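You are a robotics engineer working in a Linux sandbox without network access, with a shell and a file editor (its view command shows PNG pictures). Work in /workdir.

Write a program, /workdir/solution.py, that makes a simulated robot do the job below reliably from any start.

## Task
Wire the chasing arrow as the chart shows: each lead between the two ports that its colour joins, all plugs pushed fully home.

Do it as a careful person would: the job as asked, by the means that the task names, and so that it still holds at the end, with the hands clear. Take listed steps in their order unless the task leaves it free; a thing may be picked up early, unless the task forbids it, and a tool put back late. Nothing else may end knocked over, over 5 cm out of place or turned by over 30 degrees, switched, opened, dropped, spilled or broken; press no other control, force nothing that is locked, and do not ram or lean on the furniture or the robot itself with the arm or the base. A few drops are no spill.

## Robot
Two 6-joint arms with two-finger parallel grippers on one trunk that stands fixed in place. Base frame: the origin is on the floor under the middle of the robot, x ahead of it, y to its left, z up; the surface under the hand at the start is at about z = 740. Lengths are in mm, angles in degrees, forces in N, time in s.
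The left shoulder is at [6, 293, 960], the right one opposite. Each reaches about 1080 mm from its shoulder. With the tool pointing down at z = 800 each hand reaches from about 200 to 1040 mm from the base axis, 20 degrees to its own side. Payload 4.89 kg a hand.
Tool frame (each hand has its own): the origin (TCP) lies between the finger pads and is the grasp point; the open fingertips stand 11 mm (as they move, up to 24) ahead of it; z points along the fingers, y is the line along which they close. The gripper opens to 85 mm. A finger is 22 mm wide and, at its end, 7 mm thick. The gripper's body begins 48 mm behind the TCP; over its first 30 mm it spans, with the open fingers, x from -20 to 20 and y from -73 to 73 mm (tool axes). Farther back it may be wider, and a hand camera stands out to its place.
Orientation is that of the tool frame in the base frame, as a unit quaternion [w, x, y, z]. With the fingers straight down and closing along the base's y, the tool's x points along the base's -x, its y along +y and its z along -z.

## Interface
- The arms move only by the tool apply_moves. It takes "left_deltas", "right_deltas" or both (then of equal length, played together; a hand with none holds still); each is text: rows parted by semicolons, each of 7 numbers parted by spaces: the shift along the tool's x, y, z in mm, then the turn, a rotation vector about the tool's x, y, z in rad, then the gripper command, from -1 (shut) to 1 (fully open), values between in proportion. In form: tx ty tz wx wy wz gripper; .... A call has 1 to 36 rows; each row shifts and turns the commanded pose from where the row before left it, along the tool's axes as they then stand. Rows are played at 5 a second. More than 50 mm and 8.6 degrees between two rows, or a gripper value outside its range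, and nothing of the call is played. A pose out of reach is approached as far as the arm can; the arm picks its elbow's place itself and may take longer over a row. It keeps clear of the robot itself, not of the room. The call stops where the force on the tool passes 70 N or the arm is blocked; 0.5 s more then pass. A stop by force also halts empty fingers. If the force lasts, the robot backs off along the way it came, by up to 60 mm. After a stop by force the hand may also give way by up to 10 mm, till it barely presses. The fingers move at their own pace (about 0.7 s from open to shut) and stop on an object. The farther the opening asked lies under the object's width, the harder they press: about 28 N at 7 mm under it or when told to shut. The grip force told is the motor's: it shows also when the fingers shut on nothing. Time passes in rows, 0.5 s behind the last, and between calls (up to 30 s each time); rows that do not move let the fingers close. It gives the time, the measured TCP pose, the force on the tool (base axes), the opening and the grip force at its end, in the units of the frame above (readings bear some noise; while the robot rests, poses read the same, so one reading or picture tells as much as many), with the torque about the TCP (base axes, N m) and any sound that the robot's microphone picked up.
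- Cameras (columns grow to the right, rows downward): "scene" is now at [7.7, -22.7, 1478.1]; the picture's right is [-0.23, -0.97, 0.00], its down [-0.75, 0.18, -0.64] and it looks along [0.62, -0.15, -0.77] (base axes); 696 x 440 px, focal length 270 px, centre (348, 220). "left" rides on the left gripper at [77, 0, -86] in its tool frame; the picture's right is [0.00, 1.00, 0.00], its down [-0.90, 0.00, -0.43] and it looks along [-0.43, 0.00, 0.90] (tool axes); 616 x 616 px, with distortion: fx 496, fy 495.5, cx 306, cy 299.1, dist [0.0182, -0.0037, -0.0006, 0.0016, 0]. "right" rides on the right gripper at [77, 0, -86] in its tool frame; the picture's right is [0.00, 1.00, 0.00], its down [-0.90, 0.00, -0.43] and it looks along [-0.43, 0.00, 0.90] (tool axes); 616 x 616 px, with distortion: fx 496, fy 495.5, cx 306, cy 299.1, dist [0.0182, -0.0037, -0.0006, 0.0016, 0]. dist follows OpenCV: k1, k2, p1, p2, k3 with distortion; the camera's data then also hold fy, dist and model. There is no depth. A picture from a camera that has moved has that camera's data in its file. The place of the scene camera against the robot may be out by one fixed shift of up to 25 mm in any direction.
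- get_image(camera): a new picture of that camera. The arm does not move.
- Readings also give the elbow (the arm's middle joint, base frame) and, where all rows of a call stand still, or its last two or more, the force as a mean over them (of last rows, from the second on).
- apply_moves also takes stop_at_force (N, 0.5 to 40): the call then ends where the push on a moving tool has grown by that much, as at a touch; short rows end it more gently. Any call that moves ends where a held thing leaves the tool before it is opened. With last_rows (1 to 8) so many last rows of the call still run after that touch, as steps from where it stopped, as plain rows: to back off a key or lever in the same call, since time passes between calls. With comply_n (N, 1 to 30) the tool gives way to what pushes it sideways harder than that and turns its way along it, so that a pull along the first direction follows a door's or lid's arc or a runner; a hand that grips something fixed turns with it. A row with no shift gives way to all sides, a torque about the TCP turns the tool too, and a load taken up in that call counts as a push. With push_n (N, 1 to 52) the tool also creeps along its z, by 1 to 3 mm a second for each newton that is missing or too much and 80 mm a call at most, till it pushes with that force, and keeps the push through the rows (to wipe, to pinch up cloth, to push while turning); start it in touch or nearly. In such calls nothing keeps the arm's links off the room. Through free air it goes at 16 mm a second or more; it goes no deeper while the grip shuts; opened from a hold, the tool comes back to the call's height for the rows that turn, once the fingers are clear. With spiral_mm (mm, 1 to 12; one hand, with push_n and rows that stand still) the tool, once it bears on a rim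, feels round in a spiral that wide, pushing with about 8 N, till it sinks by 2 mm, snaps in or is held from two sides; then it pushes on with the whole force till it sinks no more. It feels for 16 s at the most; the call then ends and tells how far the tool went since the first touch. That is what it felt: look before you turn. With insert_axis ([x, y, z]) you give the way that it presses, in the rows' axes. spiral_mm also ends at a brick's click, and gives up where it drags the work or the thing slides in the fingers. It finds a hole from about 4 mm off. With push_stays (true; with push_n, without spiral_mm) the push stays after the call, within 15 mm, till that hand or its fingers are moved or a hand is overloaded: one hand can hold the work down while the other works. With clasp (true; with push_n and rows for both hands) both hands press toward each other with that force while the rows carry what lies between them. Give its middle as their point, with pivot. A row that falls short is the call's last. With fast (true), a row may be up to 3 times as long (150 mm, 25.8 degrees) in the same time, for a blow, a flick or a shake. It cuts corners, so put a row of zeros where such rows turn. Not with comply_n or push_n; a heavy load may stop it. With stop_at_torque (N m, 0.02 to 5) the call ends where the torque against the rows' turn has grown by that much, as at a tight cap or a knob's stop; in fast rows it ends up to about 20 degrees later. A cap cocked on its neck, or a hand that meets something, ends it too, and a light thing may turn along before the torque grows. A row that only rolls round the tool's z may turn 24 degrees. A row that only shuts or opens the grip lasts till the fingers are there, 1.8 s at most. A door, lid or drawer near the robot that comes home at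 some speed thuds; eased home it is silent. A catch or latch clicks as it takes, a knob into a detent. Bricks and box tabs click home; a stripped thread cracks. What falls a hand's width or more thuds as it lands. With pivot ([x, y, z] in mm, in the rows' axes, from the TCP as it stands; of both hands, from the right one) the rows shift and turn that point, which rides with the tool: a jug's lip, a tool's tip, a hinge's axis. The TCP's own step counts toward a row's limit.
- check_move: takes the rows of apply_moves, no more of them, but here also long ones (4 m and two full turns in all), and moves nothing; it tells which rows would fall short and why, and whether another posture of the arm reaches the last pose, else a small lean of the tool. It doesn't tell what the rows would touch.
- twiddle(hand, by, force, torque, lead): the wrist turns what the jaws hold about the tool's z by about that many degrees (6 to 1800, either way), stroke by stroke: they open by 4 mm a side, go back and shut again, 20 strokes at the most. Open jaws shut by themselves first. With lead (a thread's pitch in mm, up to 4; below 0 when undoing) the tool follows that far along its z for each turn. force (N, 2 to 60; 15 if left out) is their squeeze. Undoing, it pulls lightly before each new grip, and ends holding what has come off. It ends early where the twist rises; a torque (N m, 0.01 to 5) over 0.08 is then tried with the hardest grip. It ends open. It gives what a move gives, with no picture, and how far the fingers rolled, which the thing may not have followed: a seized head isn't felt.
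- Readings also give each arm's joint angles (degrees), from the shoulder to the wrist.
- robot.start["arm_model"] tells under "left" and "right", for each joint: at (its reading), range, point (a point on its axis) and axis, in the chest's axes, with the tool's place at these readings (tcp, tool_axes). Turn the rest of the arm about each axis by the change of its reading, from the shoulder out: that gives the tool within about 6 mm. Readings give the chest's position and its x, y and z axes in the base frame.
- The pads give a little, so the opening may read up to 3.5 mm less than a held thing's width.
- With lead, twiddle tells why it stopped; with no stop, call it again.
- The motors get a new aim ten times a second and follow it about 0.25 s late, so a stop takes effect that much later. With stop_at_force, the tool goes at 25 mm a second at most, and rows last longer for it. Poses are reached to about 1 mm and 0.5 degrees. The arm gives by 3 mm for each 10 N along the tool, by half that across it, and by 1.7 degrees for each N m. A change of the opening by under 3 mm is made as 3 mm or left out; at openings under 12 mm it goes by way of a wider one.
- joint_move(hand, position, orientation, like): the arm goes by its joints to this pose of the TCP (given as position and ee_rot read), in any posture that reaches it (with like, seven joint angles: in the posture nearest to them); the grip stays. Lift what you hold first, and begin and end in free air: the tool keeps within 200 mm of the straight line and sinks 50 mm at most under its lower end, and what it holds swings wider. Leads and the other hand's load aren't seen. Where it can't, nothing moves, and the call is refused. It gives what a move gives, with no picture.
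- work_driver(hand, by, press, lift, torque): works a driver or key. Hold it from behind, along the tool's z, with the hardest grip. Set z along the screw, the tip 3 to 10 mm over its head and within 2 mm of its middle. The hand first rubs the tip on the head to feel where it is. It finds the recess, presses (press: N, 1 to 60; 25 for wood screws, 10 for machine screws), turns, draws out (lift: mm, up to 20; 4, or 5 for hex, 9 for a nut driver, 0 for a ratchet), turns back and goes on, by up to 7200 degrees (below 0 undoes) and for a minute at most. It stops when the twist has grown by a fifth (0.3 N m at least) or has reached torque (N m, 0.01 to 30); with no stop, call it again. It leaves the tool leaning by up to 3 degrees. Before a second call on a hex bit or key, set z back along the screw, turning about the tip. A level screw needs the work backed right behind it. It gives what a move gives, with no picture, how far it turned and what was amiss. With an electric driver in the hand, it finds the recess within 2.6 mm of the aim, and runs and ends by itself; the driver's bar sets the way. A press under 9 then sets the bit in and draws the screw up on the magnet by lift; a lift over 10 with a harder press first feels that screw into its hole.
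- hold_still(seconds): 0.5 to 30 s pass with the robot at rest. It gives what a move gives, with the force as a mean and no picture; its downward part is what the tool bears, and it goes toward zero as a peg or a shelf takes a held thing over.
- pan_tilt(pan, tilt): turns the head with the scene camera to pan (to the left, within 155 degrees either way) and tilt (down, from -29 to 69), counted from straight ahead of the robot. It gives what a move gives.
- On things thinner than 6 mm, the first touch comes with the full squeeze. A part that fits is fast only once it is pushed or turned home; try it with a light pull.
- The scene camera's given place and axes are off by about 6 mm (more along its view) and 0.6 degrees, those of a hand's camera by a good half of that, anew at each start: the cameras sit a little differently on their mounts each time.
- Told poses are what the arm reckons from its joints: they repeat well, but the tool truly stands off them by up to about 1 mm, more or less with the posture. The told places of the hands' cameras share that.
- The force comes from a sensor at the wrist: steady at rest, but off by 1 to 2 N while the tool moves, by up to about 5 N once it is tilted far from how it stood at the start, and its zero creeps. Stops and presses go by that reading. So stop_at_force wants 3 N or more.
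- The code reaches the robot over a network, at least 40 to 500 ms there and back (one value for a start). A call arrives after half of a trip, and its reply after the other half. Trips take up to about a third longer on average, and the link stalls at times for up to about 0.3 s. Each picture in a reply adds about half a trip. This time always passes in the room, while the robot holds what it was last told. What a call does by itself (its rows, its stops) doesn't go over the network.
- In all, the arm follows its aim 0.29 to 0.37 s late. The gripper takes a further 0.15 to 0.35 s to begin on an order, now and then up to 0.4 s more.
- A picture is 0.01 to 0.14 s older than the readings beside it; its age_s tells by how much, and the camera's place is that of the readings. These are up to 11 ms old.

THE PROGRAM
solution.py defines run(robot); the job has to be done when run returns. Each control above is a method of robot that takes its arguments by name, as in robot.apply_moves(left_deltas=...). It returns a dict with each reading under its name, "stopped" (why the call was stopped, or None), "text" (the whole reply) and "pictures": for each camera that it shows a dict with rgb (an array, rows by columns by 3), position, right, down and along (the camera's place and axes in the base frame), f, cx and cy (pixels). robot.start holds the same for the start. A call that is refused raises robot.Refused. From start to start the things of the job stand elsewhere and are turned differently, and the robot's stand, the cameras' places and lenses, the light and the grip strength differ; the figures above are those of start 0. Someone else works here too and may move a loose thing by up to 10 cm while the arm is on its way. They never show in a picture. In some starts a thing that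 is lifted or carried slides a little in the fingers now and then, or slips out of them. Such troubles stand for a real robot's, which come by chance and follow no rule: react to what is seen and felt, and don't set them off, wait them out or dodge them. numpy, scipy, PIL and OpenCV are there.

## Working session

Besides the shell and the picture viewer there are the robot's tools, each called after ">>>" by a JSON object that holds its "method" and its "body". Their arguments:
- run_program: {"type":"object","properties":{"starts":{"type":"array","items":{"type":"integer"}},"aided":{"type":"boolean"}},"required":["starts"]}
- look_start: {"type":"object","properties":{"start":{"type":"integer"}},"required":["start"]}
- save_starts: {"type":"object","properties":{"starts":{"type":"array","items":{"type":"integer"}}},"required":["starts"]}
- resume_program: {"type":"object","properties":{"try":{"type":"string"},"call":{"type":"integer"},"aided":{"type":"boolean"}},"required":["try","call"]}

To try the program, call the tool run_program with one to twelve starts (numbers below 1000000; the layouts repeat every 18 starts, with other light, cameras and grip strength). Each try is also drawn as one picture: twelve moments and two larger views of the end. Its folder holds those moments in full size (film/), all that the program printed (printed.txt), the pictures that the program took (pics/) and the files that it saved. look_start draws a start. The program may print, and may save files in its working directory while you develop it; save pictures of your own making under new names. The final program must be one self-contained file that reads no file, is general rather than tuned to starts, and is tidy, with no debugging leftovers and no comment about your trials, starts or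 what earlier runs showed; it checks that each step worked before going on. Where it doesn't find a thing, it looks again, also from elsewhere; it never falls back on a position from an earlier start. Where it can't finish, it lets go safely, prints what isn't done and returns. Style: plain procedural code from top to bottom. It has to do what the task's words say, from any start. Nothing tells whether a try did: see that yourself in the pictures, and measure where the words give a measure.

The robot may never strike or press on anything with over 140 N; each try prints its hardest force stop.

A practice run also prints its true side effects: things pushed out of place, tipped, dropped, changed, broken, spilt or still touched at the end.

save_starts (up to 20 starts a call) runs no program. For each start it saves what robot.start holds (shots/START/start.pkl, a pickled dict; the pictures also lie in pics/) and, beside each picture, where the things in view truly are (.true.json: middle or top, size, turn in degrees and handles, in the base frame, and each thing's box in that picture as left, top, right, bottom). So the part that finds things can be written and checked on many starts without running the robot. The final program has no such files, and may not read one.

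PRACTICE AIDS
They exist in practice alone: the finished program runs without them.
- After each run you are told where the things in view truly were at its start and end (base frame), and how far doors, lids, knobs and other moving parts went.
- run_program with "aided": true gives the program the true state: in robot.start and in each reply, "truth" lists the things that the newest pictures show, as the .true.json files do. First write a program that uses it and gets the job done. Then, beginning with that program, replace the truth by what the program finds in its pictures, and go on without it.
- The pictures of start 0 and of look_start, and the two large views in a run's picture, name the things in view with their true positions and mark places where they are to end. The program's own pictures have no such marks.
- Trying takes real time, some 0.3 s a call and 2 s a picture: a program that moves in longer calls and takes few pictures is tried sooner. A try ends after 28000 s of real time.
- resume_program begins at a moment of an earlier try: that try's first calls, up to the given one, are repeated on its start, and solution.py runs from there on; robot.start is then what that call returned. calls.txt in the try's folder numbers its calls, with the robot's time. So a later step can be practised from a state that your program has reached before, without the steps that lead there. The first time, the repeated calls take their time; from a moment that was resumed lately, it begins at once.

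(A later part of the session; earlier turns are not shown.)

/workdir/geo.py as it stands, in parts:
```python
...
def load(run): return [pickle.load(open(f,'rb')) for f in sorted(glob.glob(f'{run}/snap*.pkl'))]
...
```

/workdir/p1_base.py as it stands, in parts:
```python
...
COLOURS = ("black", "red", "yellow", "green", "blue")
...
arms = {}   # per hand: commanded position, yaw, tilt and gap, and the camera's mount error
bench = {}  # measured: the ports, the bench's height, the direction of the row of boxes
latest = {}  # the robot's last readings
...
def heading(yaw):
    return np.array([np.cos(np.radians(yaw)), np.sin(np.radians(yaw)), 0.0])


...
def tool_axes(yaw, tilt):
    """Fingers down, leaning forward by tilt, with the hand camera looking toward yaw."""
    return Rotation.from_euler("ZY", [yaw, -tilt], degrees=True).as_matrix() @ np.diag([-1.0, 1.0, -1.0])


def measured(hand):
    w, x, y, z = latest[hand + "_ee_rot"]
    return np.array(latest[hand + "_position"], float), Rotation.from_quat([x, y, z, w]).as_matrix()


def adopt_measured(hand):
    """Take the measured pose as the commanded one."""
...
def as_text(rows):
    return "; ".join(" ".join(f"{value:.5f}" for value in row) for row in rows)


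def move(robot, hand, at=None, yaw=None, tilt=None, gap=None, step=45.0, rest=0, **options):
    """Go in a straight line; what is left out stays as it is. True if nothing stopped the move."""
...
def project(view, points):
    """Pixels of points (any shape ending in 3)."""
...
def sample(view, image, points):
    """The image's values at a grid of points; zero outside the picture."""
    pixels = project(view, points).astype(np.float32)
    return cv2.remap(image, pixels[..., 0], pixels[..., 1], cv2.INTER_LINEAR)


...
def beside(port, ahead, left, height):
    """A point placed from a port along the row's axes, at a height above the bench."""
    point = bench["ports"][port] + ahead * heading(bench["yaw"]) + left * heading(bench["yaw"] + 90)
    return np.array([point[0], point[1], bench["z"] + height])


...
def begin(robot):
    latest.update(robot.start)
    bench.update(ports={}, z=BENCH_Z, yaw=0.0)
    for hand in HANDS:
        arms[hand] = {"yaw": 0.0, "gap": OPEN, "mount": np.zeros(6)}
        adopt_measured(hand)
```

>>> {"method": "run_program", "body": {"starts": [3,4,6,7,8,9,10], "aided": true}}

```text
start 3: the program ran to its end; ended at 52 s after 42 calls; force stops 0; side effects: none; picture: runs/011_start3/film.png
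truly, at the start (base frame, mm): yellow lead middle [517.0, -113.0, 742.0]; yellow plug middle [535.0, 143.0, 746.0], turned -4.0 degrees; yellow plug middle [500.0, -368.0, 746.0], turned 176.0 degrees; blue lead middle [630.0, -225.0, 743.0]; blue plug middle [579.0, 26.0, 746.0], turned 13.0 degrees; blue plug middle [676.0, -477.0, 746.0], turned -170.0 degrees; red lead middle [610.0, 33.0, 742.0]; red plug middle [611.0, 288.0, 746.0], turned -2.0 degrees; red plug middle [603.0, -223.0, 746.0], turned 178.0 degrees; green lead middle [655.0, -37.0, 742.0]; green plug middle [630.0, 217.0, 746.0], turned 3.0 degrees; green plug middle [695.0, -291.0, 746.0], turned -170.0 degrees; black lead middle [623.0, 308.0, 742.0]; black plug middle [706.0, 367.0, 746.0], turned -81.0 degrees; black plug middle [720.0, 278.0, 746.0], turned -81.0 degrees; wiring chart middle [939.0, 150.0, 873.0], turned -90.0 degrees
truly, at the end (base frame, mm): yellow lead middle [517.0, -113.0, 742.0]; yellow plug middle [535.0, 143.0, 746.0], turned -4.0 degrees; yellow plug middle [500.0, -368.0, 746.0], turned 176.0 degrees; blue lead middle [630.0, -225.0, 743.0]; blue plug middle [579.0, 26.0, 746.0], turned 13.0 degrees; blue plug middle [676.0, -477.0, 746.0], turned -170.0 degrees; red lead middle [610.0, 33.0, 742.0]; red plug middle [611.0, 288.0, 746.0], turned -2.0 degrees; red plug middle [603.0, -223.0, 746.0], turned 178.0 degrees; green lead middle [655.0, -37.0, 742.0]; green plug middle [630.0, 217.0, 746.0], turned 3.0 degrees; green plug middle [695.0, -291.0, 746.0], turned -170.0 degrees; black lead middle [623.0, 308.0, 742.0]; black plug middle [706.0, 367.0, 746.0], turned -81.0 degrees; black plug middle [720.0, 278.0, 746.0], turned -81.0 degrees
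{'IN': [762.6, 154.3, 768.0], '1': [763.1, 100.3, 768.0], '2': [763.2, 64.8, 768.0], '3': [763.3, 29.5, 768.0], '4': [763.5, -5.8, 768.0], 'OUT': [761.8, 292.0, 768.0], 'A': [761.0, -152.6, 768.0], 'B': [760.6, -212.5, 768.0], 'C': [760.5, -272.4, 768.0], 'D': [760.1, -332.1, 768.0]} 12.2
{'IN': [765.4, 155.7, 769.4], '1': [765.5, 100.7, 769.3], '2': [765.5, 64.7, 769.3], '3': [765.6, 28.6, 769.3], '4': [765.8, -7.5, 769.0], 'OUT': [765.3, 295.7, 769.3], 'A': [763.5, -154.7, 768.1], 'B': [763.7, -214.7, 767.9], 'C': [763.8, -274.6, 767.8], 'D': [763.7, -334.6, 767.8]} 740.7280681369502 -0.21966435141652452 [array([ 2.76,  2.63, -6.32, -0.08, -0.24,  0.16]), array([-2.33, -0.37,  0.26, -0.35,  0.02, -0.15])] 46.1
{'black': ['OUT', 'IN'], 'red': ['1', 'B'], 'yellow': ['2', 'D'], 'green': ['3', 'A'], 'blue': ['4', 'C']}

start 4: the program ran to its end; ended at 67 s after 42 calls; force stops 0; side effects: none; picture: runs/011_start4/film.png
truly, at the start (base frame, mm): yellow lead middle [523.0, -63.0, 742.0]; yellow plug middle [533.0, 193.0, 746.0], turned -2.0 degrees; yellow plug middle [513.0, -320.0, 746.0], turned 178.0 degrees; blue lead middle [630.0, -72.0, 742.0]; blue plug middle [617.0, 184.0, 746.0], turned 4.0 degrees; blue plug middle [644.0, -328.0, 746.0], turned -177.0 degrees; red lead middle [656.0, 26.0, 743.0]; red plug middle [654.0, 283.0, 747.0], turned 1.0 degrees; red plug middle [659.0, -230.0, 746.0], turned -180.0 degrees; green lead middle [717.0, -84.0, 742.0]; green plug middle [719.0, 172.0, 746.0], turned -1.0 degrees; green plug middle [715.0, -341.0, 746.0], turned 179.0 degrees; black lead middle [607.0, 267.0, 742.0]; black plug middle [668.0, 348.0, 746.0], turned -63.0 degrees; black plug middle [708.0, 267.0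, 746.0], turned -63.0 degrees
truly, at the end (base frame, mm): yellow lead middle [523.0, -63.0, 742.0]; yellow plug middle [533.0, 193.0, 746.0], turned -2.0 degrees; yellow plug middle [513.0, -320.0, 746.0], turned 178.0 degrees; blue lead middle [630.0, -72.0, 742.0]; blue plug middle [617.0, 184.0, 746.0], turned 4.0 degrees; blue plug middle [644.0, -328.0, 746.0], turned -177.0 degrees; red lead middle [656.0, 26.0, 743.0]; red plug middle [654.0, 283.0, 747.0], turned 1.0 degrees; red plug middle [659.0, -230.0, 746.0], turned -180.0 degrees; green lead middle [717.0, -84.0, 742.0]; green plug middle [719.0, 172.0, 746.0], turned -1.0 degrees; green plug middle [715.0, -341.0, 746.0], turned 179.0 degrees; black lead middle [607.0, 267.0, 742.0]; black plug middle [668.0, 348.0, 746.0], turned -63.0 degrees; black plug middle [708.0, 267.0, 746.0], turned -63.0 degrees
{'IN': [817.3, 153.4, 768.0], '1': [818.0, 98.5, 768.0], '2': [818.3, 62.4, 768.0], '3': [818.7, 26.2, 768.0], '4': [819.1, -9.9, 768.0], 'OUT': [816.1, 292.5, 768.0], 'A': [818.2, -148.5, 768.0], 'B': [818.8, -209.4, 768.0], 'C': [819.2, -270.4, 768.0], 'D': [819.4, -331.4, 768.0]} 14.0
{'IN': [814.6, 154.7, 768.4], '1': [814.9, 99.7, 768.2], '2': [814.7, 63.6, 768.2], '3': [814.8, 27.6, 768.1], '4': [814.9, -8.4, 768.0], 'OUT': [814.6, 294.8, 768.6], 'A': [814.1, -153.8, 768.0], 'B': [814.2, -213.9, 767.9], 'C': [814.4, -274.0, 767.9], 'D': [814.4, -334.1, 767.7]} 740.0902428588884 -0.04972342806977876 [array([-1.47, -2.48, -3.67, -0.22,  0.46,  0.34]), array([-3.69, -2.96,  3.78, -0.01,  0.13,  0.19])] 58.5
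{'black': ['OUT', 'IN'], 'red': ['1', 'B'], 'yellow': ['2', 'D'], 'green': ['3', 'A'], 'blue': ['4', 'C']}

start 6: the program ran to its end; ended at 56 s after 42 calls; force stops 0; side effects: none; picture: runs/011_start6/film.png
truly, at the start (base frame, mm): yellow lead middle [537.0, -178.0, 742.0]; yellow plug middle [471.0, 70.0, 746.0], turned 15.0 degrees; yellow plug middle [603.0, -425.0, 746.0], turned -165.0 degrees; blue lead middle [731.0, -350.0, 744.0]; blue plug middle [763.0, -104.0, 746.0], turned 11.0 degrees; blue plug middle [706.0, -599.0, 746.0], turned -177.0 degrees; red lead middle [789.0, -281.0, 742.0]; red plug middle [773.0, -25.0, 746.0], turned 4.0 degrees; red plug middle [807.0, -536.0, 746.0], turned -177.0 degrees; green lead middle [725.0, -205.0, 742.0]; green plug middle [706.0, 50.0, 746.0], turned 4.0 degrees; green plug middle [742.0, -460.0, 746.0], turned 178.0 degrees; black lead middle [571.0, 174.0, 742.0]; black plug middle [665.0, 213.0, 746.0], turned -94.0 degrees; black plug middle [658.0, 123.0, 746.0], turned -94.0 degrees
truly, at the end (base frame, mm): yellow lead middle [537.0, -178.0, 742.0]; yellow plug middle [471.0, 70.0, 746.0], turned 15.0 degrees; yellow plug middle [603.0, -425.0, 746.0], turned -165.0 degrees; blue lead middle [731.0, -350.0, 744.0]; blue plug middle [763.0, -104.0, 746.0], turned 11.0 degrees; blue plug middle [706.0, -599.0, 746.0], turned -177.0 degrees; red lead middle [789.0, -281.0, 742.0]; red plug middle [773.0, -25.0, 746.0], turned 4.0 degrees; red plug middle [807.0, -536.0, 746.0], turned -177.0 degrees; green lead middle [725.0, -205.0, 742.0]; green plug middle [706.0, 50.0, 746.0], turned 4.0 degrees; green plug middle [742.0, -460.0, 746.0], turned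 178.0 degrees; black lead middle [571.0, 174.0, 742.0]; black plug middle [665.0, 213.0, 746.0], turned -94.0 degrees; black plug middle [658.0, 123.0, 746.0], turned -94.0 degrees
{'IN': [810.3, 53.9, 768.0], '1': [810.7, -1.4, 768.0], '2': [810.8, -37.2, 768.0], '3': [811.5, -73.6, 768.0], '4': [811.8, -109.7, 768.0], 'OUT': [809.2, 193.4, 768.0], 'A': [828.7, -256.0, 768.0], 'B': [828.4, -316.3, 768.0], 'C': [828.4, -376.8, 768.0], 'D': [828.0, -437.2, 768.0]} 12.3
{'IN': [813.8, 53.9, 767.6], '1': [813.7, -1.0, 767.7], '2': [813.7, -37.0, 767.6], '3': [813.4, -72.9, 768.2], '4': [813.5, -108.7, 768.1], 'OUT': [814.1, 193.8, 767.4], 'A': [814.1, -254.8, 767.9], 'B': [814.1, -314.8, 767.9], 'C': [813.9, -374.9, 768.0], 'D': [813.8, -434.9, 767.9]} 739.8192528144916 0.008994983852620105 [array([-0.51,  0.06,  2.81, -0.08,  0.14,  0.25]), array([ 1.1 , -4.08, -9.44,  0.31, -0.01, -0.1 ])] 49.3
{'black': ['OUT', 'IN'], 'red': ['1', 'B'], 'yellow': ['2', 'D'], 'green': ['3', 'A'], 'blue': ['4', 'C']}

start 7: the program ran to its end; ended at 61 s after 42 calls; force stops 0; side effects: none; picture: runs/011_start7/film.png
truly, at the start (base frame, mm): yellow lead middle [543.0, -53.0, 742.0]; yellow plug middle [485.0, 197.0, 746.0], turned 15.0 degrees; yellow plug middle [611.0, -299.0, 746.0], turned -163.0 degrees; blue lead middle [565.0, -196.0, 743.0]; blue plug middle [551.0, 53.0, 746.0], turned 16.0 degrees; blue plug middle [625.0, -435.0, 746.0], turned -153.0 degrees; red lead middle [634.0, -107.0, 742.0]; red plug middle [602.0, 147.0, 746.0], turned 8.0 degrees; red plug middle [667.0, -361.0, 746.0], turned -173.0 degrees; green lead middle [685.0, -111.0, 742.0]; green plug middle [652.0, 143.0, 746.0], turned 7.0 degrees; green plug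 middle [717.0, -365.0, 746.0], turned -173.0 degrees; black lead middle [614.0, 204.0, 742.0]; black plug middle [689.0, 258.0, 746.0], turned -71.0 degrees; black plug middle [718.0, 173.0, 746.0], turned -71.0 degrees; wiring chart middle [997.0, 94.0, 873.0], turned -91.0 degrees
truly, at the end (base frame, mm): yellow lead middle [543.0, -53.0, 742.0]; yellow plug middle [485.0, 197.0, 746.0], turned 15.0 degrees; yellow plug middle [611.0, -299.0, 746.0], turned -163.0 degrees; blue lead middle [565.0, -196.0, 743.0]; blue plug middle [551.0, 53.0, 746.0], turned 16.0 degrees; blue plug middle [625.0, -435.0, 746.0], turned -153.0 degrees; red lead middle [634.0, -107.0, 742.0]; red plug middle [602.0, 147.0, 746.0], turned 8.0 degrees; red plug middle [667.0, -361.0, 746.0], turned -173.0 degrees; green lead middle [685.0, -111.0, 742.0]; green plug middle [652.0, 143.0, 746.0], turned 7.0 degrees; green plug middle [717.0, -365.0, 746.0], turned -173.0 degrees; black lead middle [614.0, 204.0, 742.0]; black plug middle [689.0, 258.0, 746.0], turned -71.0 degrees; black plug middle [718.0, 173.0, 746.0], turned -71.0 degrees
{'IN': [812.6, 103.0, 768.0], '1': [812.5, 47.4, 768.0], '2': [812.2, 11.1, 768.0], '3': [812.2, -25.4, 768.0], '4': [811.9, -61.6, 768.0], 'OUT': [813.3, 244.7, 768.0], 'A': [809.9, -208.6, 768.0], 'B': [810.1, -267.5, 768.0], 'C': [810.4, -326.5, 768.0], 'D': [810.7, -385.6, 768.0]} 12.7
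{'IN': [814.3, 105.5, 768.0], '1': [814.5, 50.5, 767.9], '2': [814.4, 14.4, 767.8], '3': [814.7, -21.5, 767.7], '4': [814.7, -57.7, 767.6], 'OUT': [814.3, 245.5, 768.2], 'A': [814.7, -204.7, 768.4], 'B': [814.8, -264.7, 768.7], 'C': [815.0, -324.7, 768.7], 'D': [815.2, -384.8, 768.8]} 740.1684605694649 0.083301611499869 [array([ 0.54, -0.68,  6.45, -0.15,  0.24, -0.15]), array([ 1.2 ,  4.93, -4.65,  0.33,  0.12, -0.02])] 53.6
{'black': ['OUT', 'IN'], 'red': ['1', 'B'], 'yellow': ['2', 'D'], 'green': ['3', 'A'], 'blue': ['4', 'C']}

start 8: the program ran to its end; ended at 76 s after 46 calls; force stops 0; side effects: none; picture: runs/011_start8/film.png
truly, at the start (base frame, mm): yellow lead middle [521.0, -195.0, 742.0]; yellow plug middle [582.0, 54.0, 746.0], turned -13.0 degrees; yellow plug middle [460.0, -444.0, 746.0], turned 166.0 degrees; blue lead middle [599.0, -252.0, 742.0]; blue plug middle [634.0, 2.0, 746.0], turned -5.0 degrees; blue plug middle [563.0, -506.0, 746.0], turned 171.0 degrees; red lead middle [682.0, -280.0, 742.0]; red plug middle [685.0, -30.0, 746.0], turned 12.0 degrees; red plug middle [698.0, -533.0, 746.0], turned -178.0 degrees; green lead middle [693.0, -179.0, 743.0]; green plug middle [632.0, 67.0, 746.0], turned 13.0 degrees; green plug middle [751.0, -426.0, 746.0], turned -171.0 degrees; black lead middle [621.0, 167.0, 742.0]; black plug middle [720.0, 192.0, 746.0], turned -102.0 degrees; black plug middle [701.0, 104.0, 746.0], turned -102.0 degrees
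truly, at the end (base frame, mm): yellow lead middle [521.0, -195.0, 742.0]; yellow plug middle [582.0, 54.0, 746.0], turned -13.0 degrees; yellow plug middle [460.0, -444.0, 746.0], turned 166.0 degrees; blue lead middle [599.0, -252.0, 742.0]; blue plug middle [634.0, 2.0, 746.0], turned -5.0 degrees; blue plug middle [563.0, -506.0, 746.0], turned 171.0 degrees; red lead middle [682.0, -280.0, 742.0]; red plug middle [685.0, -30.0, 746.0], turned 12.0 degrees; red plug middle [698.0, -533.0, 746.0], turned -178.0 degrees; green lead middle [693.0, -179.0, 743.0]; green plug middle [632.0, 67.0, 746.0], turned 13.0 degrees; green plug middle [751.0, -426.0, 746.0], turned -171.0 degrees; black lead middle [621.0, 167.0, 742.0]; black plug middle [720.0, 192.0, 746.0], turned -102.0 degrees; black plug middle [701.0, 104.0, 746.0], turned -102.0 degrees
{'IN': [811.0, 6.3, 768.0], '1': [811.2, -48.2, 768.0], '2': [811.4, -84.0, 768.0], '3': [811.8, -119.8, 768.0], '4': [812.0, -155.5, 768.0], 'OUT': [810.2, 144.7, 768.0], 'A': [815.8, -305.6, 768.0], 'B': [815.8, -365.4, 768.0], 'C': [815.9, -425.5, 768.0], 'D': [815.6, -485.2, 768.0]} 22.8
{'IN': [814.0, 4.7, 767.4], '1': [814.1, -50.2, 767.3], '2': [813.9, -86.3, 767.4], '3': [813.9, -122.3, 767.4], '4': [813.9, -158.3, 767.3], 'OUT': [814.2, 144.7, 767.1], 'A': [814.9, -306.7, 768.2], 'B': [814.6, -366.6, 768.3], 'C': [814.4, -426.5, 768.4], 'D': [814.3, -486.6, 768.3]} 739.7147176547115 0.05573909283321281 [array([-1.61, -0.4 , -1.26, -0.21,  0.04,  0.13]), array([ 0.06,  0.94, -1.82,  0.14, -0.21,  0.05])] 67.7
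{'black': ['OUT', 'IN'], 'red': ['1', 'B'], 'yellow': ['2', 'D'], 'green': ['3', 'A'], 'blue': ['4', 'C']}

start 9: the program ran to its end; ended at 55 s after 42 calls; force stops 0; side effects: none; picture: runs/011_start9/film.png
truly, at the start (base frame, mm): yellow lead middle [583.0, -164.0, 742.0]; yellow plug middle [604.0, 87.0, 746.0], turned 7.0 degrees; yellow plug middle [556.0, -418.0, 746.0], turned 174.0 degrees; blue lead middle [634.0, -226.0, 743.0]; blue plug middle [563.0, 5.0, 747.0], turned 41.0 degrees; blue plug middle [633.0, -479.0, 746.0], turned -176.0 degrees; red lead middle [696.0, -155.0, 742.0]; red plug middle [732.0, 99.0, 746.0], turned -7.0 degrees; red plug middle [662.0, -409.0, 746.0], turned 172.0 degrees; green lead middle [786.0, -245.0, 742.0]; green plug middle [779.0, 12.0, 746.0], turned 1.0 degrees; green plug middle [793.0, -501.0, 746.0], turned -178.0 degrees; black lead middle [646.0, 267.0, 742.0]; black plug middle [745.0, 290.0, 746.0], turned -103.0 degrees; black plug middle [725.0, 203.0, 746.0], turned -103.0 degrees
truly, at the end (base frame, mm): yellow lead middle [583.0, -164.0, 742.0]; yellow plug middle [604.0, 87.0, 746.0], turned 7.0 degrees; yellow plug middle [556.0, -418.0, 746.0], turned 174.0 degrees; blue lead middle [634.0, -226.0, 743.0]; blue plug middle [563.0, 5.0, 747.0], turned 41.0 degrees; blue plug middle [633.0, -479.0, 746.0], turned -176.0 degrees; red lead middle [696.0, -155.0, 742.0]; red plug middle [732.0, 99.0, 746.0], turned -7.0 degrees; red plug middle [662.0, -409.0, 746.0], turned 172.0 degrees; green lead middle [786.0, -245.0, 742.0]; green plug middle [779.0, 12.0, 746.0], turned 1.0 degrees; green plug middle [793.0, -501.0, 746.0], turned -178.0 degrees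; black lead middle [646.0, 267.0, 742.0]; black plug middle [745.0, 290.0, 746.0], turned -103.0 degrees; black plug middle [725.0, 203.0, 746.0], turned -103.0 degrees
{'IN': [815.3, 58.2, 768.0], '1': [815.2, 2.6, 768.0], '2': [815.1, -33.7, 768.0], '3': [815.0, -70.0, 768.0], '4': [814.6, -106.1, 768.0], 'OUT': [816.0, 199.7, 768.0], 'A': [809.3, -255.9, 768.0], 'B': [809.3, -316.2, 768.0], 'C': [809.1, -376.4, 768.0], 'D': [808.9, -436.5, 768.0]} 12.4
{'IN': [814.5, 55.8, 768.6], '1': [814.6, 0.8, 768.5], '2': [814.5, -35.3, 768.6], '3': [814.5, -71.4, 768.7], '4': [814.6, -107.4, 768.5], 'OUT': [814.5, 195.7, 768.5], 'A': [814.9, -254.8, 768.9], 'B': [815.0, -314.9, 769.1], 'C': [815.4, -375.0, 769.0], 'D': [815.4, -435.0, 769.1]} 740.7653827370772 0.09186572452529944 [array([-3.3 , -1.83,  3.68, -0.23,  0.05, -0.11]), array([ 0.42,  2.57,  5.54, -0.21,  0.17, -0.16])] 49.0
{'black': ['OUT', 'IN'], 'red': ['1', 'B'], 'yellow': ['2', 'D'], 'green': ['3', 'A'], 'blue': ['4', 'C']}

start 10: the program ran to its end; ended at 70 s after 42 calls; force stops 0; side effects: none; picture: runs/011_start10/film.png
truly, at the start (base frame, mm): yellow lead middle [523.0, -107.0, 742.0]; yellow plug middle [540.0, 138.0, 746.0], turned 14.0 degrees; yellow plug middle [501.0, -356.0, 746.0], turned -177.0 degrees; blue lead middle [650.0, -259.0, 742.0]; blue plug middle [669.0, -5.0, 746.0], turned 0.0 degrees; blue plug middle [637.0, -513.0, 746.0], turned 176.0 degrees; red lead middle [645.0, -102.0, 743.0]; red plug middle [618.0, 150.0, 746.0], turned 8.0 degrees; red plug middle [681.0, -353.0, 746.0], turned 179.0 degrees; green lead middle [529.0, -112.0, 743.0]; green plug middle [501.0, 142.0, 746.0], turned 7.0 degrees; green plug middle [567.0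, -365.0, 746.0], turned -173.0 degrees; black lead middle [497.0, 225.0, 742.0]; black plug middle [571.0, 295.0, 746.0], turned -73.0 degrees; black plug middle [598.0, 209.0, 746.0], turned -73.0 degrees; wiring chart middle [896.0, 110.0, 873.0], turned -91.0 degrees
truly, at the end (base frame, mm): yellow lead middle [523.0, -107.0, 742.0]; yellow plug middle [540.0, 138.0, 746.0], turned 14.0 degrees; yellow plug middle [501.0, -356.0, 746.0], turned -177.0 degrees; blue lead middle [650.0, -259.0, 742.0]; blue plug middle [669.0, -5.0, 746.0], turned 0.0 degrees; blue plug middle [637.0, -513.0, 746.0], turned 176.0 degrees; red lead middle [645.0, -102.0, 743.0]; red plug middle [618.0, 150.0, 746.0], turned 8.0 degrees; red plug middle [681.0, -353.0, 746.0], turned 179.0 degrees; green lead middle [529.0, -112.0, 743.0]; green plug middle [501.0, 142.0, 746.0], turned 7.0 degrees; green plug middle [567.0, -365.0, 746.0], turned -173.0 degrees; black lead middle [497.0, 225.0, 742.0]; black plug middle [571.0, 295.0, 746.0], turned -73.0 degrees; black plug middle [598.0, 209.0, 746.0], turned -73.0 degrees
{'IN': [721.3, 103.1, 768.0], '1': [721.2, 46.7, 768.0], '2': [721.2, 9.9, 768.0], '3': [721.2, -26.9, 768.0], '4': [721.0, -63.7, 768.0], 'OUT': [721.6, 246.2, 768.0], 'A': [714.4, -209.1, 768.0], 'B': [713.9, -268.8, 768.0], 'C': [713.6, -328.3, 768.0], 'D': [712.8, -387.9, 768.0]} 14.6
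{'IN': [714.7, 104.9, 768.1], '1': [714.8, 49.9, 768.0], '2': [714.7, 13.9, 767.9], '3': [714.8, -22.1, 768.1], '4': [715.0, -58.2, 767.9], 'OUT': [714.6, 244.9, 768.2], 'A': [714.2, -205.3, 768.1], 'B': [714.2, -265.1, 768.3], 'C': [714.1, -325.0, 768.5], 'D': [714.0, -384.8, 768.5]} 740.1584084002845 -0.07263157141547534 [array([ 0.55, -3.26,  3.41,  0.16,  0.1 , -0.07]), array([ 1.31, -0.14, -1.69, -0.16,  0.26, -0.27])] 60.7
{'black': ['OUT', 'IN'], 'red': ['1', 'B'], 'yellow': ['2', 'D'], 'green': ['3', 'A'], 'blue': ['4', 'C']}
```

```bash
cd /workdir; cat > t_top.py <<'EOF'
import sys,glob,pickle,json,os
from p1_base import *
import matplotlib; matplotlib.use('Agg')
EOF
python3 t_top.py 2>&1 | tail -1
cat > t_top.py <<'EOF'
import sys,glob,pickle,json,os,re
from p1_base import *
tiles=[]
feat={k:[] for k in COLOURS+('table',)}
for run in sorted(glob.glob('runs/01[01]_start*'),key=lambda r:int(r.split('start')[1])):
    s=int(run.split('start')[1])
    ds=[pickle.load(open(f,'rb')) for f in sorted(glob.glob(run+'/v_*.pkl'))]
    bench.update(ds[0]['bench'])
    u,v=np.meshgrid(np.arange(60,-400,-2.),np.arange(370,-730,-2.),indexing='ij')
    P=beside('IN',0,0,6)+u[...,None]*heading(bench['yaw'])+v[...,None]*heading(bench['yaw']+90)
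    a,b=[sample(d['view'],d['view']['rgb'],P) for d in ds]
    m=np.where((v>-160)[...,None],a,b); cv2.putText(m,str(s),(5,220),0,.7,(255,255,0),2); tiles.append(m)
    truth=[t for t in json.load(open(f'shots/{s}/pics/000_scene.true.json'))['things'] if 'plug' in t['name']]
    for d in ds:
        vw=d['view']; im=cv2.GaussianBlur(vw['rgb'].astype(np.float32),(0,0),.8)+8
        lg=np.log(im); ab=np.stack([lg[...,0]-lg[...,1],lg[...,2]-lg[...,1]],-1); ab-=np.median(ab[:330].reshape(-1,2),0)
        L=im.mean(2); bg=cv2.medianBlur(L.clip(0,255).astype(np.uint8),51).astype(np.float32)
        F=np.dstack([ab,np.log(L/bg)]).astype(np.float32)
        for t in truth:
            e=heading(t['yaw']+90); n=heading(t['yaw'])
            pts=np.array(t['centre'])+np.arange(-9,10,2)[:,None,None]*e+np.arange(-3,4,1.5)[None,:,None]*n+[0,0,5]
            px=project(vw,np.array(t['centre']))
            if 15<px[0]<600 and 15<px[1]<370: feat[t['name'].split()[0]].append(sample(vw,F,pts).reshape(-1,3))
        feat['table'].append(F[:370].reshape(-1,3)[::50])
tiles.append(tiles[0]*0)
cv2.imwrite('v/a.png',np.vstack([np.hstack(tiles[i:i+3]) for i in range(0,12,3)])[:,:,::-1])
for k,l in feat.items():
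    x=np.vstack(l); print(k,len(l)); print(np.percentile(x,[0.5,5,50,95,99.5] if k!='table' else [3,5,50,95,97],axis=0).T.round(2))
EOF
python3 t_top.py
```

```text
ModuleNotFoundError: No module named 'matplotlib'
black 22
[[ 0.09  0.12  0.14  0.16  0.17]
 [ 0.08  0.1   0.13  0.15  0.16]
 [-0.78 -0.7  -0.57 -0.34 -0.27]]
red 22
[[ 0.7   0.78  1.    1.16  1.24]
 [-0.01  0.    0.05  0.08  0.09]
 [-0.25 -0.19 -0.07  0.04  0.09]]
yellow 20
[[ 0.21  0.23  0.31  0.33  0.33]
 [-1.06 -1.   -0.84 -0.6  -0.51]
 [ 0.05  0.11  0.16  0.23  0.26]]
green 22
[[-0.73 -0.71 -0.52 -0.37 -0.33]
 [-0.42 -0.41 -0.33 -0.24 -0.22]
 [-0.35 -0.3  -0.2  -0.03  0.01]]
blue 24
[[-0.38 -0.36 -0.27 -0.11 -0.09]
 [ 0.51  0.56  0.66  0.73  0.75]
 [-0.16 -0.13 -0.03  0.04  0.07]]
table 22
[[-0.03 -0.02 -0.    0.03  0.13]
 [-0.04 -0.03 -0.    0.02  0.03]
 [-0.25 -0.14  0.    0.03  0.04]]
```

View /workdir/v/a.png

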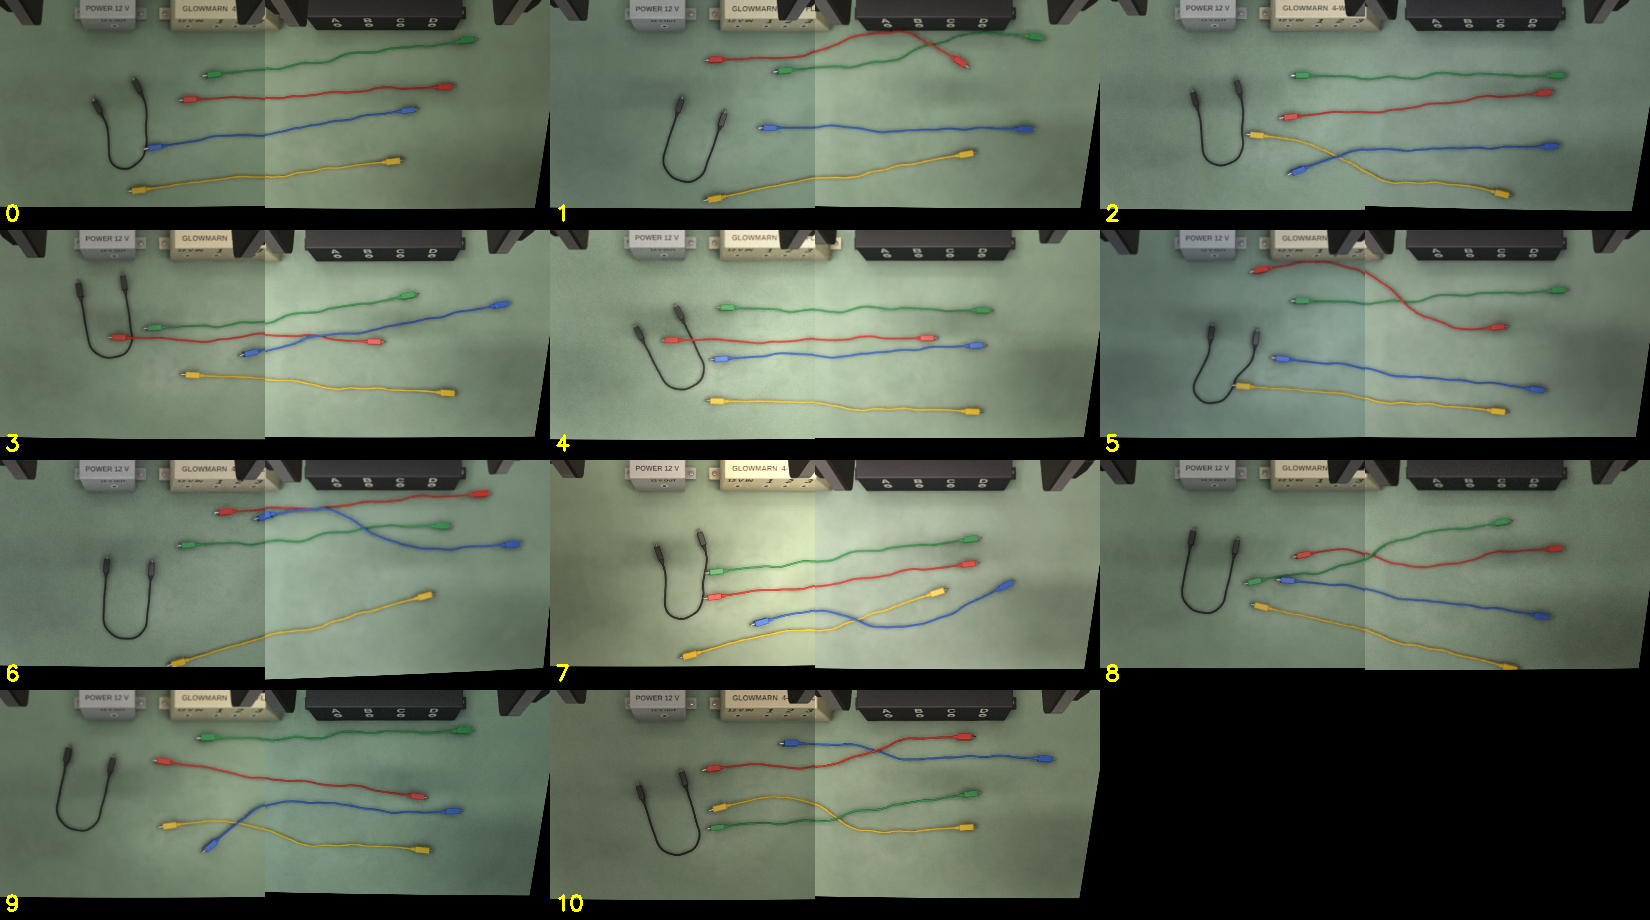

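```bash
cd /workdir; cat p1_base.py > solution.py; cat >> solution.py <<'EOF'
def tr(robot,h,tag=''):
    r=robot.get_image(camera=h)
    for t in r.get('truth',[]):
        if 'green plug' in t['name'] and t['centre'][1]>-300:
            p,R=measured(h); print('   ',tag,t['centre'],t['yaw'],t['tilt'],'tcp',p,'rel',(t['centre']-p).round(1),'F',latest[h+'_force'],latest['clock'])
def run(robot):
    robot.start=robot.hold_still(seconds=0.5)
    begin(robot); h='left'; arms[h]['gap']=0
    for dy,dz in [(0,0),(2,0),(0,-3),(-2.5,2.5),(0,5)]:
        p=np.array([726,-122.1+dy,788.8+dz])
        move(robot,h,p,0,15,rest=1)
        ax=tool_axes(0,15).T@[1,0,0]
        latest.update(robot.apply_moves(left_deltas=as_text([[0]*6+[-1]]*3),push_n=21,spiral_mm=5,insert_axis=[float(a) for a in ax]))
        print(dy,dz,latest['stopped'],[l for l in latest['text'].split('\n') if ':' not in l[:22] or 'sound' in l],[k for k in latest if not k.startswith(('left','right'))] if dy==dz==0 else '')
        tr(robot,h); adopt_measured(h)
        fs=[]
        p=arms[h]['at'].copy()
        for k in range(1,9):
            move(robot,h,p-[k*1.0,0,0],rest=2); fs.append((round(latest['left_position'][0],1),latest['left_force'][0]))
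            if dy!=0 or dz!=0: break
        print(fs)
        move(robot,h,p-[16,0,0],step=3); tr(robot,h,'out')
EOF
```

```text
(no output)
```

>>> {"method": "resume_program", "body": {"try": "runs/004_start0", "call": 14, "aided": true}}

```text
start 0: the program ran to its end; ended at 101 s after 38 calls; force stops 0; side effects: arrow green lead a is still touched; picture: runs/012_start0/film.png
truly, at the start (base frame, mm): yellow lead middle [474.0, -157.0, 742.0]; yellow plug middle [446.0, 97.0, 746.0], turned 7.0 degrees; yellow plug middle [503.0, -412.0, 746.0], turned -174.0 degrees; blue lead middle [567.0, -188.0, 742.0]; blue plug middle [531.0, 66.0, 746.0], turned 9.0 degrees; blue plug middle [604.0, -441.0, 746.0], turned -172.0 degrees; red lead middle [638.0, -259.0, 742.0]; red plug middle [627.0, -3.0, 746.0], turned 3.0 degrees; red plug middle [651.0, -515.0, 746.0], turned -178.0 degrees; green lead middle [711.0, -305.0, 742.0]; green plug middle [677.0, -51.0, 746.0], turned 7.0 degrees; green plug middle [744.0, -559.0, 746.0], turned -172.0 degrees; black lead middle [546.0, 118.0, 742.0]; black plug middle [611.0, 181.0, 746.0], turned -62.0 degrees; black plug middle [653.0, 101.0, 746.0], turned -62.0 degrees
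truly, at the end (base frame, mm): yellow lead middle [474.0, -157.0, 742.0]; yellow plug middle [446.0, 97.0, 746.0], turned 7.0 degrees; yellow plug middle [503.0, -412.0, 746.0], turned -174.0 degrees; blue lead middle [567.0, -188.0, 742.0]; blue plug middle [531.0, 66.0, 746.0], turned 9.0 degrees; blue plug middle [604.0, -441.0, 746.0], turned -172.0 degrees; red lead middle [638.0, -259.0, 742.0]; red plug middle [627.0, -3.0, 746.0], turned 3.0 degrees; red plug middle [651.0, -515.0, 746.0], turned -178.0 degrees; green lead middle [688.0, -312.0, 747.0]; green plug middle [735.0, -122.0, 768.0], turned -89.0 degrees; green plug middle [744.0, -556.0, 746.0], turned -172.0 degrees; black lead middle [546.0, 118.0, 742.0]; black plug middle [653.0, 101.0, 746.0], turned -62.0 degrees; wiring chart middle [941.0, 7.0, 873.0], turned -90.0 degrees
d): it sank and bears again, or is held from two sides; the commanded pose is now the measured one ["left joints allow a turn about the tool's z of: [200.0, -140.0]", 'the left tool went since the first touch: [9.5, -0.3, 1.2]', 'stopped in row 3 (left hand): it sank and bears again, or is held from two sides; the commanded pose is now the measured one'] 
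     [751.0, -122.0, 769.0] -90.0 87 tcp [ 743.3 -122.7  790.3] rel [  7.7   0.7 -21.3] F [-1.8, 0.4, 1.3] 54.1
[(743.2, -1.3)]
    out [736.0, -122.0, 768.0] -90.0 87 tcp [ 728.4 -122.4  789.9] rel [  7.6   0.4 -21.9] F [0.7, 0.3, 1.2] 58.3
0 -3 stopped in row 3 (left hand): it sank and bears again, or is held from two sides; the commanded pose is now the measured one ["left joints allow a turn about the tool's z of: [200.0, -140.0]", 'the left tool went since the first touch: [11.0, 0.5, 4.1]', 'stopped in row 3 (left hand): it sank and bears again, or is held from two sides; the commanded pose is now the measured one'] 
     [751.0, -122.0, 768.0] -90.0 89 tcp [ 743.9 -121.5  789.6] rel [  7.1  -0.5 -21.6] F [-1.7, 0.4, 1.9] 68.2
[(743.9, 2.7)]
    out [736.0, -122.0, 768.0] -90.0 89 tcp [ 728.3 -121.6  789.1] rel [  7.7  -0.4 -21.1] F [0.4, 0.2, 0.9] 72.4
-2.5 2.5 stopped in row 3 (left hand): it sank and bears again, or is held from two sides; the commanded pose is now the measured one ["left joints allow a turn about the tool's z of: [200.0, -140.0]", 'the left tool went since the first touch: [11.1, 2.2, -0.8]', 'stopped in row 3 (left hand): it sank and bears again, or is held from two sides; the commanded pose is now the measured one'] 
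     [751.0, -122.0, 769.0] -89.0 88 tcp [ 744.3 -122.3  790.2] rel [  6.7   0.3 -21.2] F [-1.8, -0.1, 1.2] 81.4
[(744.3, -0.5)]
    out [735.0, -122.0, 768.0] -89.0 88 tcp [ 728.5 -122.6  789.8] rel [  6.5   0.6 -21.8] F [0.4, 0.0, 1.2] 85.5
0 5 stopped in row 3 (left hand): it sank and bears again, or is held from two sides; the commanded pose is now the measured one ["left joints allow a turn about the tool's z of: [200.0, -140.0]", 'the left tool went since the first touch: [10.9, -0.1, -2.8]', 'stopped in row 3 (left hand): it sank and bears again, or is held from two sides; the commanded pose is now the measured one'] 
     [751.0, -122.0, 769.0] -89.0 87 tcp [ 744.2 -122.2  790.5] rel [  6.8   0.2 -21.5] F [-3.3, 1.2, 3.6] 95.9
[(744.2, -0.3)]
    out [735.0, -122.0, 768.0] -89.0 87 tcp [ 728.5 -122.2  789.4] rel [  6.5   0.2 -21.4] F [0.5, 0.1, 1.2] 100.1
```

```bash
cd /workdir; cat $(ls -d runs/* | tail -1)/printed.txt
```

```text
0 0 stopped in row 3 (left hand): it sank and bears again, or is held from two sides; the commanded pose is now the measured one ["left joints allow a turn about the tool's z of: [200.0, -140.0]", 'the left tool went since the first touch: [8.7, -0.2, 1.7]', 'stopped in row 3 (left hand): it sank and bears again, or is held from two sides; the commanded pose is now the measured one'] ['stopped', 'text', 'clock', 'chest position', 'chest axes', 'head pan, tilt', 'truth', 'pictures', 'the left tool went since the first touch', 'heard', 'stopped in row 3 (left hand)']
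     [751.0, -122.0, 769.0] -90.0 86 tcp [ 743.8 -122.7  790.8] rel [  7.2   0.7 -21.8] F [-1.6, -0.2, 1.2] 32.6
[(743.8, -0.7), (743.7, 3.0), (743.6, 5.9), (743.4, 8.4), (742.1, 8.6), (740.9, 8.8), (740.0, 8.3), (735.6, -0.7)]
    out [735.0, -122.0, 769.0] -90.0 86 tcp [ 727.9 -122.5  790.3] rel [  7.1   0.5 -21.3] F [0.1, -0.2, 1.6] 47.6
2 0 stopped in row 3 (left hand): it sank and bears again, or is held from two sides; the commanded pose is now the measured one ["left joints allow a turn about the tool's z of: [200.0, -140.0]", 'the left tool went since the first touch: [9.5, -0.3, 1.2]', 'stopped in row 3 (left hand): it sank and bears again, or is held from two sides; the commanded pose is now the measured one'] 
     [751.0, -122.0, 769.0] -90.0 87 tcp [ 743.3 -122.7  790.3] rel [  7.7   0.7 -21.3] F [-1.8, 0.4, 1.3] 54.1
[(743.2, -1.3)]
    out [736.0, -122.0, 768.0] -90.0 87 tcp [ 728.4 -122.4  789.9] rel [  7.6   0.4 -21.9] F [0.7, 0.3, 1.2] 58.3
0 -3 stopped in row 3 (left hand): it sank and bears again, or is held from two sides; the commanded pose is now the measured one ["left joints allow a turn about the tool's z of: [200.0, -140.0]", 'the left tool went since the first touch: [11.0, 0.5, 4.1]', 'stopped in row 3 (left hand): it sank and bears again, or is held from two sides; the commanded pose is now the measured one'] 
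     [751.0, -122.0, 768.0] -90.0 89 tcp [ 743.9 -121.5  789.6] rel [  7.1  -0.5 -21.6] F [-1.7, 0.4, 1.9] 68.2
[(743.9, 2.7)]
    out [736.0, -122.0, 768.0] -90.0 89 tcp [ 728.3 -121.6  789.1] rel [  7.7  -0.4 -21.1] F [0.4, 0.2, 0.9] 72.4
-2.5 2.5 stopped in row 3 (left hand): it sank and bears again, or is held from two sides; the commanded pose is now the measured one ["left joints allow a turn about the tool's z of: [200.0, -140.0]", 'the left tool went since the first touch: [11.1, 2.2, -0.8]', 'stopped in row 3 (left hand): it sank and bears again, or is held from two sides; the commanded pose is now the measured one'] 
     [751.0, -122.0, 769.0] -89.0 88 tcp [ 744.3 -122.3  790.2] rel [  6.7   0.3 -21.2] F [-1.8, -0.1, 1.2] 81.4
[(744.3, -0.5)]
    out [735.0, -122.0, 768.0] -89.0 88 tcp [ 728.5 -122.6  789.8] rel [  6.5   0.6 -21.8] F [0.4, 0.0, 1.2] 85.5
0 5 stopped in row 3 (left hand): it sank and bears again, or is held from two sides; the commanded pose is now the measured one ["left joints allow a turn about the tool's z of: [200.0, -140.0]", 'the left tool went since the first touch: [10.9, -0.1, -2.8]', 'stopped in row 3 (left hand): it sank and bears again, or is held from two sides; the commanded pose is now the measured one'] 
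     [751.0, -122.0, 769.0] -89.0 87 tcp [ 744.2 -122.2  790.5] rel [  6.8   0.2 -21.5] F [-3.3, 1.2, 3.6] 95.9
[(744.2, -0.3)]
    out [735.0, -122.0, 768.0] -89.0 87 tcp [ 728.5 -122.2  789.4] rel [  6.5   0.2 -21.4] F [0.5, 0.1, 1.2] 100.1
```

```bash
cd /workdir; cat p1_base.py > solution.py; cat >> solution.py <<'EOF'
def tr(robot,h,name,side,tag=''):
    r=robot.get_image(camera=h); out=None
    for t in r.get('truth',[]):
        if name+' plug' in t['name'] and side*(t['centre'][1]+200)>0:
            p,R=measured(h); print('   ',tag,t['centre'],t['yaw'],t['tilt'],'tcp',p,'F',latest[h+'_force'],'gap',latest[h+'_finger_gap'],latest['stopped'],latest['clock']); out=t
    return out
def run(robot):
    begin(robot); h='left'
    for name,c,f,g in [('red',(627,-3),3,8),('green',(677,-51),8,8),('yellow',(446,97),15,0)]:
        move(robot,h,[c[0]-3,c[1],800],0,0,g,rest=1)
        move(robot,h,[c[0]-3,c[1],770],step=5,stop_at_force=3); tr(robot,h,name,1,'touch')
        move(robot,h,arms[h]['at']+[-30,0,0],step=5,push_n=f); tr(robot,h,name,1,'drag %d'%f)
        adopt_measured(h); move(robot,h,arms[h]['at']+[0,0,30]); tr(robot,h,name,1,'up')
    h='right'
    move(robot,h,[735,-510,1000],-83,0,22)
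    move(robot,h,[737,-510,790],-83,0,22)
    move(robot,h,[560,-510,900],-83,0,22)
EOF
python3 - <<'EOF'
s=open('/workdir/solution.py').read()
i=s.index("    h='right'\n")
s=s[:i]+'''    h='right'
    move(robot,h,[600,-395,800],-82,0,22,rest=1); tr(robot,h,'blue',-1,'above')
    move(robot,h,[598,-392,755],step=5,stop_at_force=3); tr(robot,h,'blue',-1,'touch')
    move(robot,h,arms[h]['at']+[0,0,.5],gap=0,rest=3); tr(robot,h,'blue',-1,'pinch')
    move(robot,h,arms[h]['at']+[0,0,25],step=10); tr(robot,h,'blue',-1,'lift')
    move(robot,h,arms[h]['at']+[-60,0,0],step=10); tr(robot,h,'blue',-1,'moved')
    move(robot,h,arms[h]['at']+[0,0,-23],step=10); tr(robot,h,'blue',-1,'down')
    move(robot,h,gap=22,rest=2);  move(robot,h,arms[h]['at']+[0,0,40]); tr(robot,h,'blue',-1,'done')
'''
open('/workdir/solution.py','w').write(s)
EOF
```

```text
(no output)
```

>>> {"method": "run_program", "body": {"starts": [0], "aided": true}}

```text
start 0: the program ran to its end; ended at 48 s after 36 calls; force stops 1, the hardest at 70 N; side effects: none; picture: runs/013_start0/film.png
truly, at the start (base frame, mm): yellow lead middle [474.0, -157.0, 742.0]; yellow plug middle [446.0, 97.0, 746.0], turned 7.0 degrees; yellow plug middle [503.0, -412.0, 746.0], turned -174.0 degrees; blue lead middle [567.0, -188.0, 742.0]; blue plug middle [531.0, 66.0, 746.0], turned 9.0 degrees; blue plug middle [604.0, -441.0, 746.0], turned -172.0 degrees; red lead middle [638.0, -259.0, 742.0]; red plug middle [627.0, -3.0, 746.0], turned 3.0 degrees; red plug middle [651.0, -515.0, 746.0], turned -178.0 degrees; green lead middle [711.0, -305.0, 742.0]; green plug middle [677.0, -51.0, 746.0], turned 7.0 degrees; green plug middle [744.0, -559.0, 746.0], turned -172.0 degrees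; black lead middle [546.0, 118.0, 742.0]; black plug middle [611.0, 181.0, 746.0], turned -62.0 degrees; black plug middle [653.0, 101.0, 746.0], turned -62.0 degrees
truly, at the end (base frame, mm): yellow lead middle [474.0, -157.0, 742.0]; yellow plug middle [440.0, 96.0, 746.0], turned 10.0 degrees; yellow plug middle [503.0, -412.0, 746.0], turned -174.0 degrees; blue lead middle [543.0, -187.0, 742.0]; blue plug middle [545.0, -442.0, 746.0], turned -171.0 degrees; red lead middle [636.0, -259.0, 742.0]; red plug middle [616.0, -3.0, 746.0], turned 5.0 degrees; green lead middle [709.0, -305.0, 742.0]; green plug middle [666.0, -52.0, 746.0], turned 12.0 degrees; black lead middle [546.0, 118.0, 742.0]; black plug middle [653.0, 101.0, 746.0], turned -62.0 degrees
    touch [627.0, -3.0, 746.0] 3.0 90 tcp [623.8  -3.4 775.7] F [1.3, 0.1, 2.2] gap 8.3 stopped in row 6 (left hand): the force on the tool changed by as much as was asked; the commanded pose now lies on the row's line, as far along as the tool got 4.8
    drag 3 [616.0, -3.0, 746.0] 5.0 90 tcp [594.3  -3.5 774.6] F [0.9, -0.8, 0.6] gap 8.3 None 7.5
    up [616.0, -3.0, 746.0] 5.0 90 tcp [594.5  -3.1 804.8] F [0.6, -0.4, 0.7] gap 8.3 None 9.2
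    touch [677.0, -51.0, 746.0] 7.0 90 tcp [674.  -50.3 775.8] F [1.0, -0.1, 2.2] gap 8.3 stopped in row 6 (left hand): the force on the tool changed by as much as was asked; the commanded pose now lies on the row's line, as far along as the tool got 13.8
    drag 8 [662.0, -53.0, 748.0] 11.0 90 tcp [644.5 -51.3 776.7] F [-1.1, -0.9, 11.0] gap 8.3 None 16.5
    up [666.0, -52.0, 746.0] 12.0 90 tcp [643.7 -50.7 801.8] F [0.4, 0.2, 0.5] gap 8.3 None 18.1
    touch [446.0, 97.0, 746.0] 7.0 90 tcp [441.7  96.2 775.7] F [-0.1, -0.1, 1.0] gap 0.0 stopped in row 6 (left hand): the force on the tool changed by as much as was asked; the commanded pose now lies on the row's line, as far along as the tool got 23.2
    drag 15 [440.0, 96.0, 746.0] 10.0 90 tcp [427.6  95.  775.5] F [-1.0, 0.3, 3.6] gap 0.0 stopped in row 6 (left hand): the force on the tool passed its limit at 70 N (the readings are from after the stop); the commanded pose is now the measured one 25.5
    up [440.0, 96.0, 746.0] 10.0 90 tcp [427.5  95.3 805. ] F [0.0, -0.1, 0.4] gap 0.0 None 27.2
    above [604.0, -441.0, 746.0] -172.0 90 tcp [ 599.9 -394.4  800. ] F [-0.7, -0.2, 0.1] gap 21.8 None 31.1
    touch [604.0, -441.0, 746.0] -172.0 90 tcp [ 598.  -392.1  763.8] F [0.4, 0.2, 1.6] gap 21.8 stopped in row 10 (right hand): the force on the tool changed by as much as was asked; the commanded pose now lies on the row's line, as far along as the tool got 34.5
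    pinch [605.0, -441.0, 746.0] -173.0 90 tcp [ 597.9 -392.1  763.9] F [0.1, 0.6, 1.0] gap 3.5 None 37.2
    lift [605.0, -441.0, 765.0] -173.0 80 tcp [ 597.6 -391.8  788.9] F [-0.3, 0.8, -0.6] gap 3.5 None 39.3
    moved [545.0, -441.0, 765.0] -173.0 80 tcp [ 537.9 -391.8  788.5] F [-0.3, 0.8, -0.2] gap 3.2 None 42.0
    down [545.0, -441.0, 747.0] -172.0 87 tcp [ 538.  -391.6  766.3] F [0.1, 0.2, 0.0] gap 3.2 None 44.0
    done [545.0, -442.0, 746.0] -171.0 90 tcp [ 538.  -392.   805.6] F [-0.1, 0.0, -0.1] gap 22.4 None 47.7
```

```bash
cd /workdir; cat $(ls -d runs/* | tail -1)/printed.txt | cut -c1-150 | head -9
```

```text
    touch [627.0, -3.0, 746.0] 3.0 90 tcp [623.8  -3.4 775.7] F [1.3, 0.1, 2.2] gap 8.3 stopped in row 6 (left hand): the force on the tool changed by
    drag 3 [616.0, -3.0, 746.0] 5.0 90 tcp [594.3  -3.5 774.6] F [0.9, -0.8, 0.6] gap 8.3 None 7.5
    up [616.0, -3.0, 746.0] 5.0 90 tcp [594.5  -3.1 804.8] F [0.6, -0.4, 0.7] gap 8.3 None 9.2
    touch [677.0, -51.0, 746.0] 7.0 90 tcp [674.  -50.3 775.8] F [1.0, -0.1, 2.2] gap 8.3 stopped in row 6 (left hand): the force on the tool changed 
    drag 8 [662.0, -53.0, 748.0] 11.0 90 tcp [644.5 -51.3 776.7] F [-1.1, -0.9, 11.0] gap 8.3 None 16.5
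    up [666.0, -52.0, 746.0] 12.0 90 tcp [643.7 -50.7 801.8] F [0.4, 0.2, 0.5] gap 8.3 None 18.1
    touch [446.0, 97.0, 746.0] 7.0 90 tcp [441.7  96.2 775.7] F [-0.1, -0.1, 1.0] gap 0.0 stopped in row 6 (left hand): the force on the tool changed 
    drag 15 [440.0, 96.0, 746.0] 10.0 90 tcp [427.6  95.  775.5] F [-1.0, 0.3, 3.6] gap 0.0 stopped in row 6 (left hand): the force on the tool passed
    up [440.0, 96.0, 746.0] 10.0 90 tcp [427.5  95.3 805. ] F [0.0, -0.1, 0.4] gap 0.0 None 27.2
```

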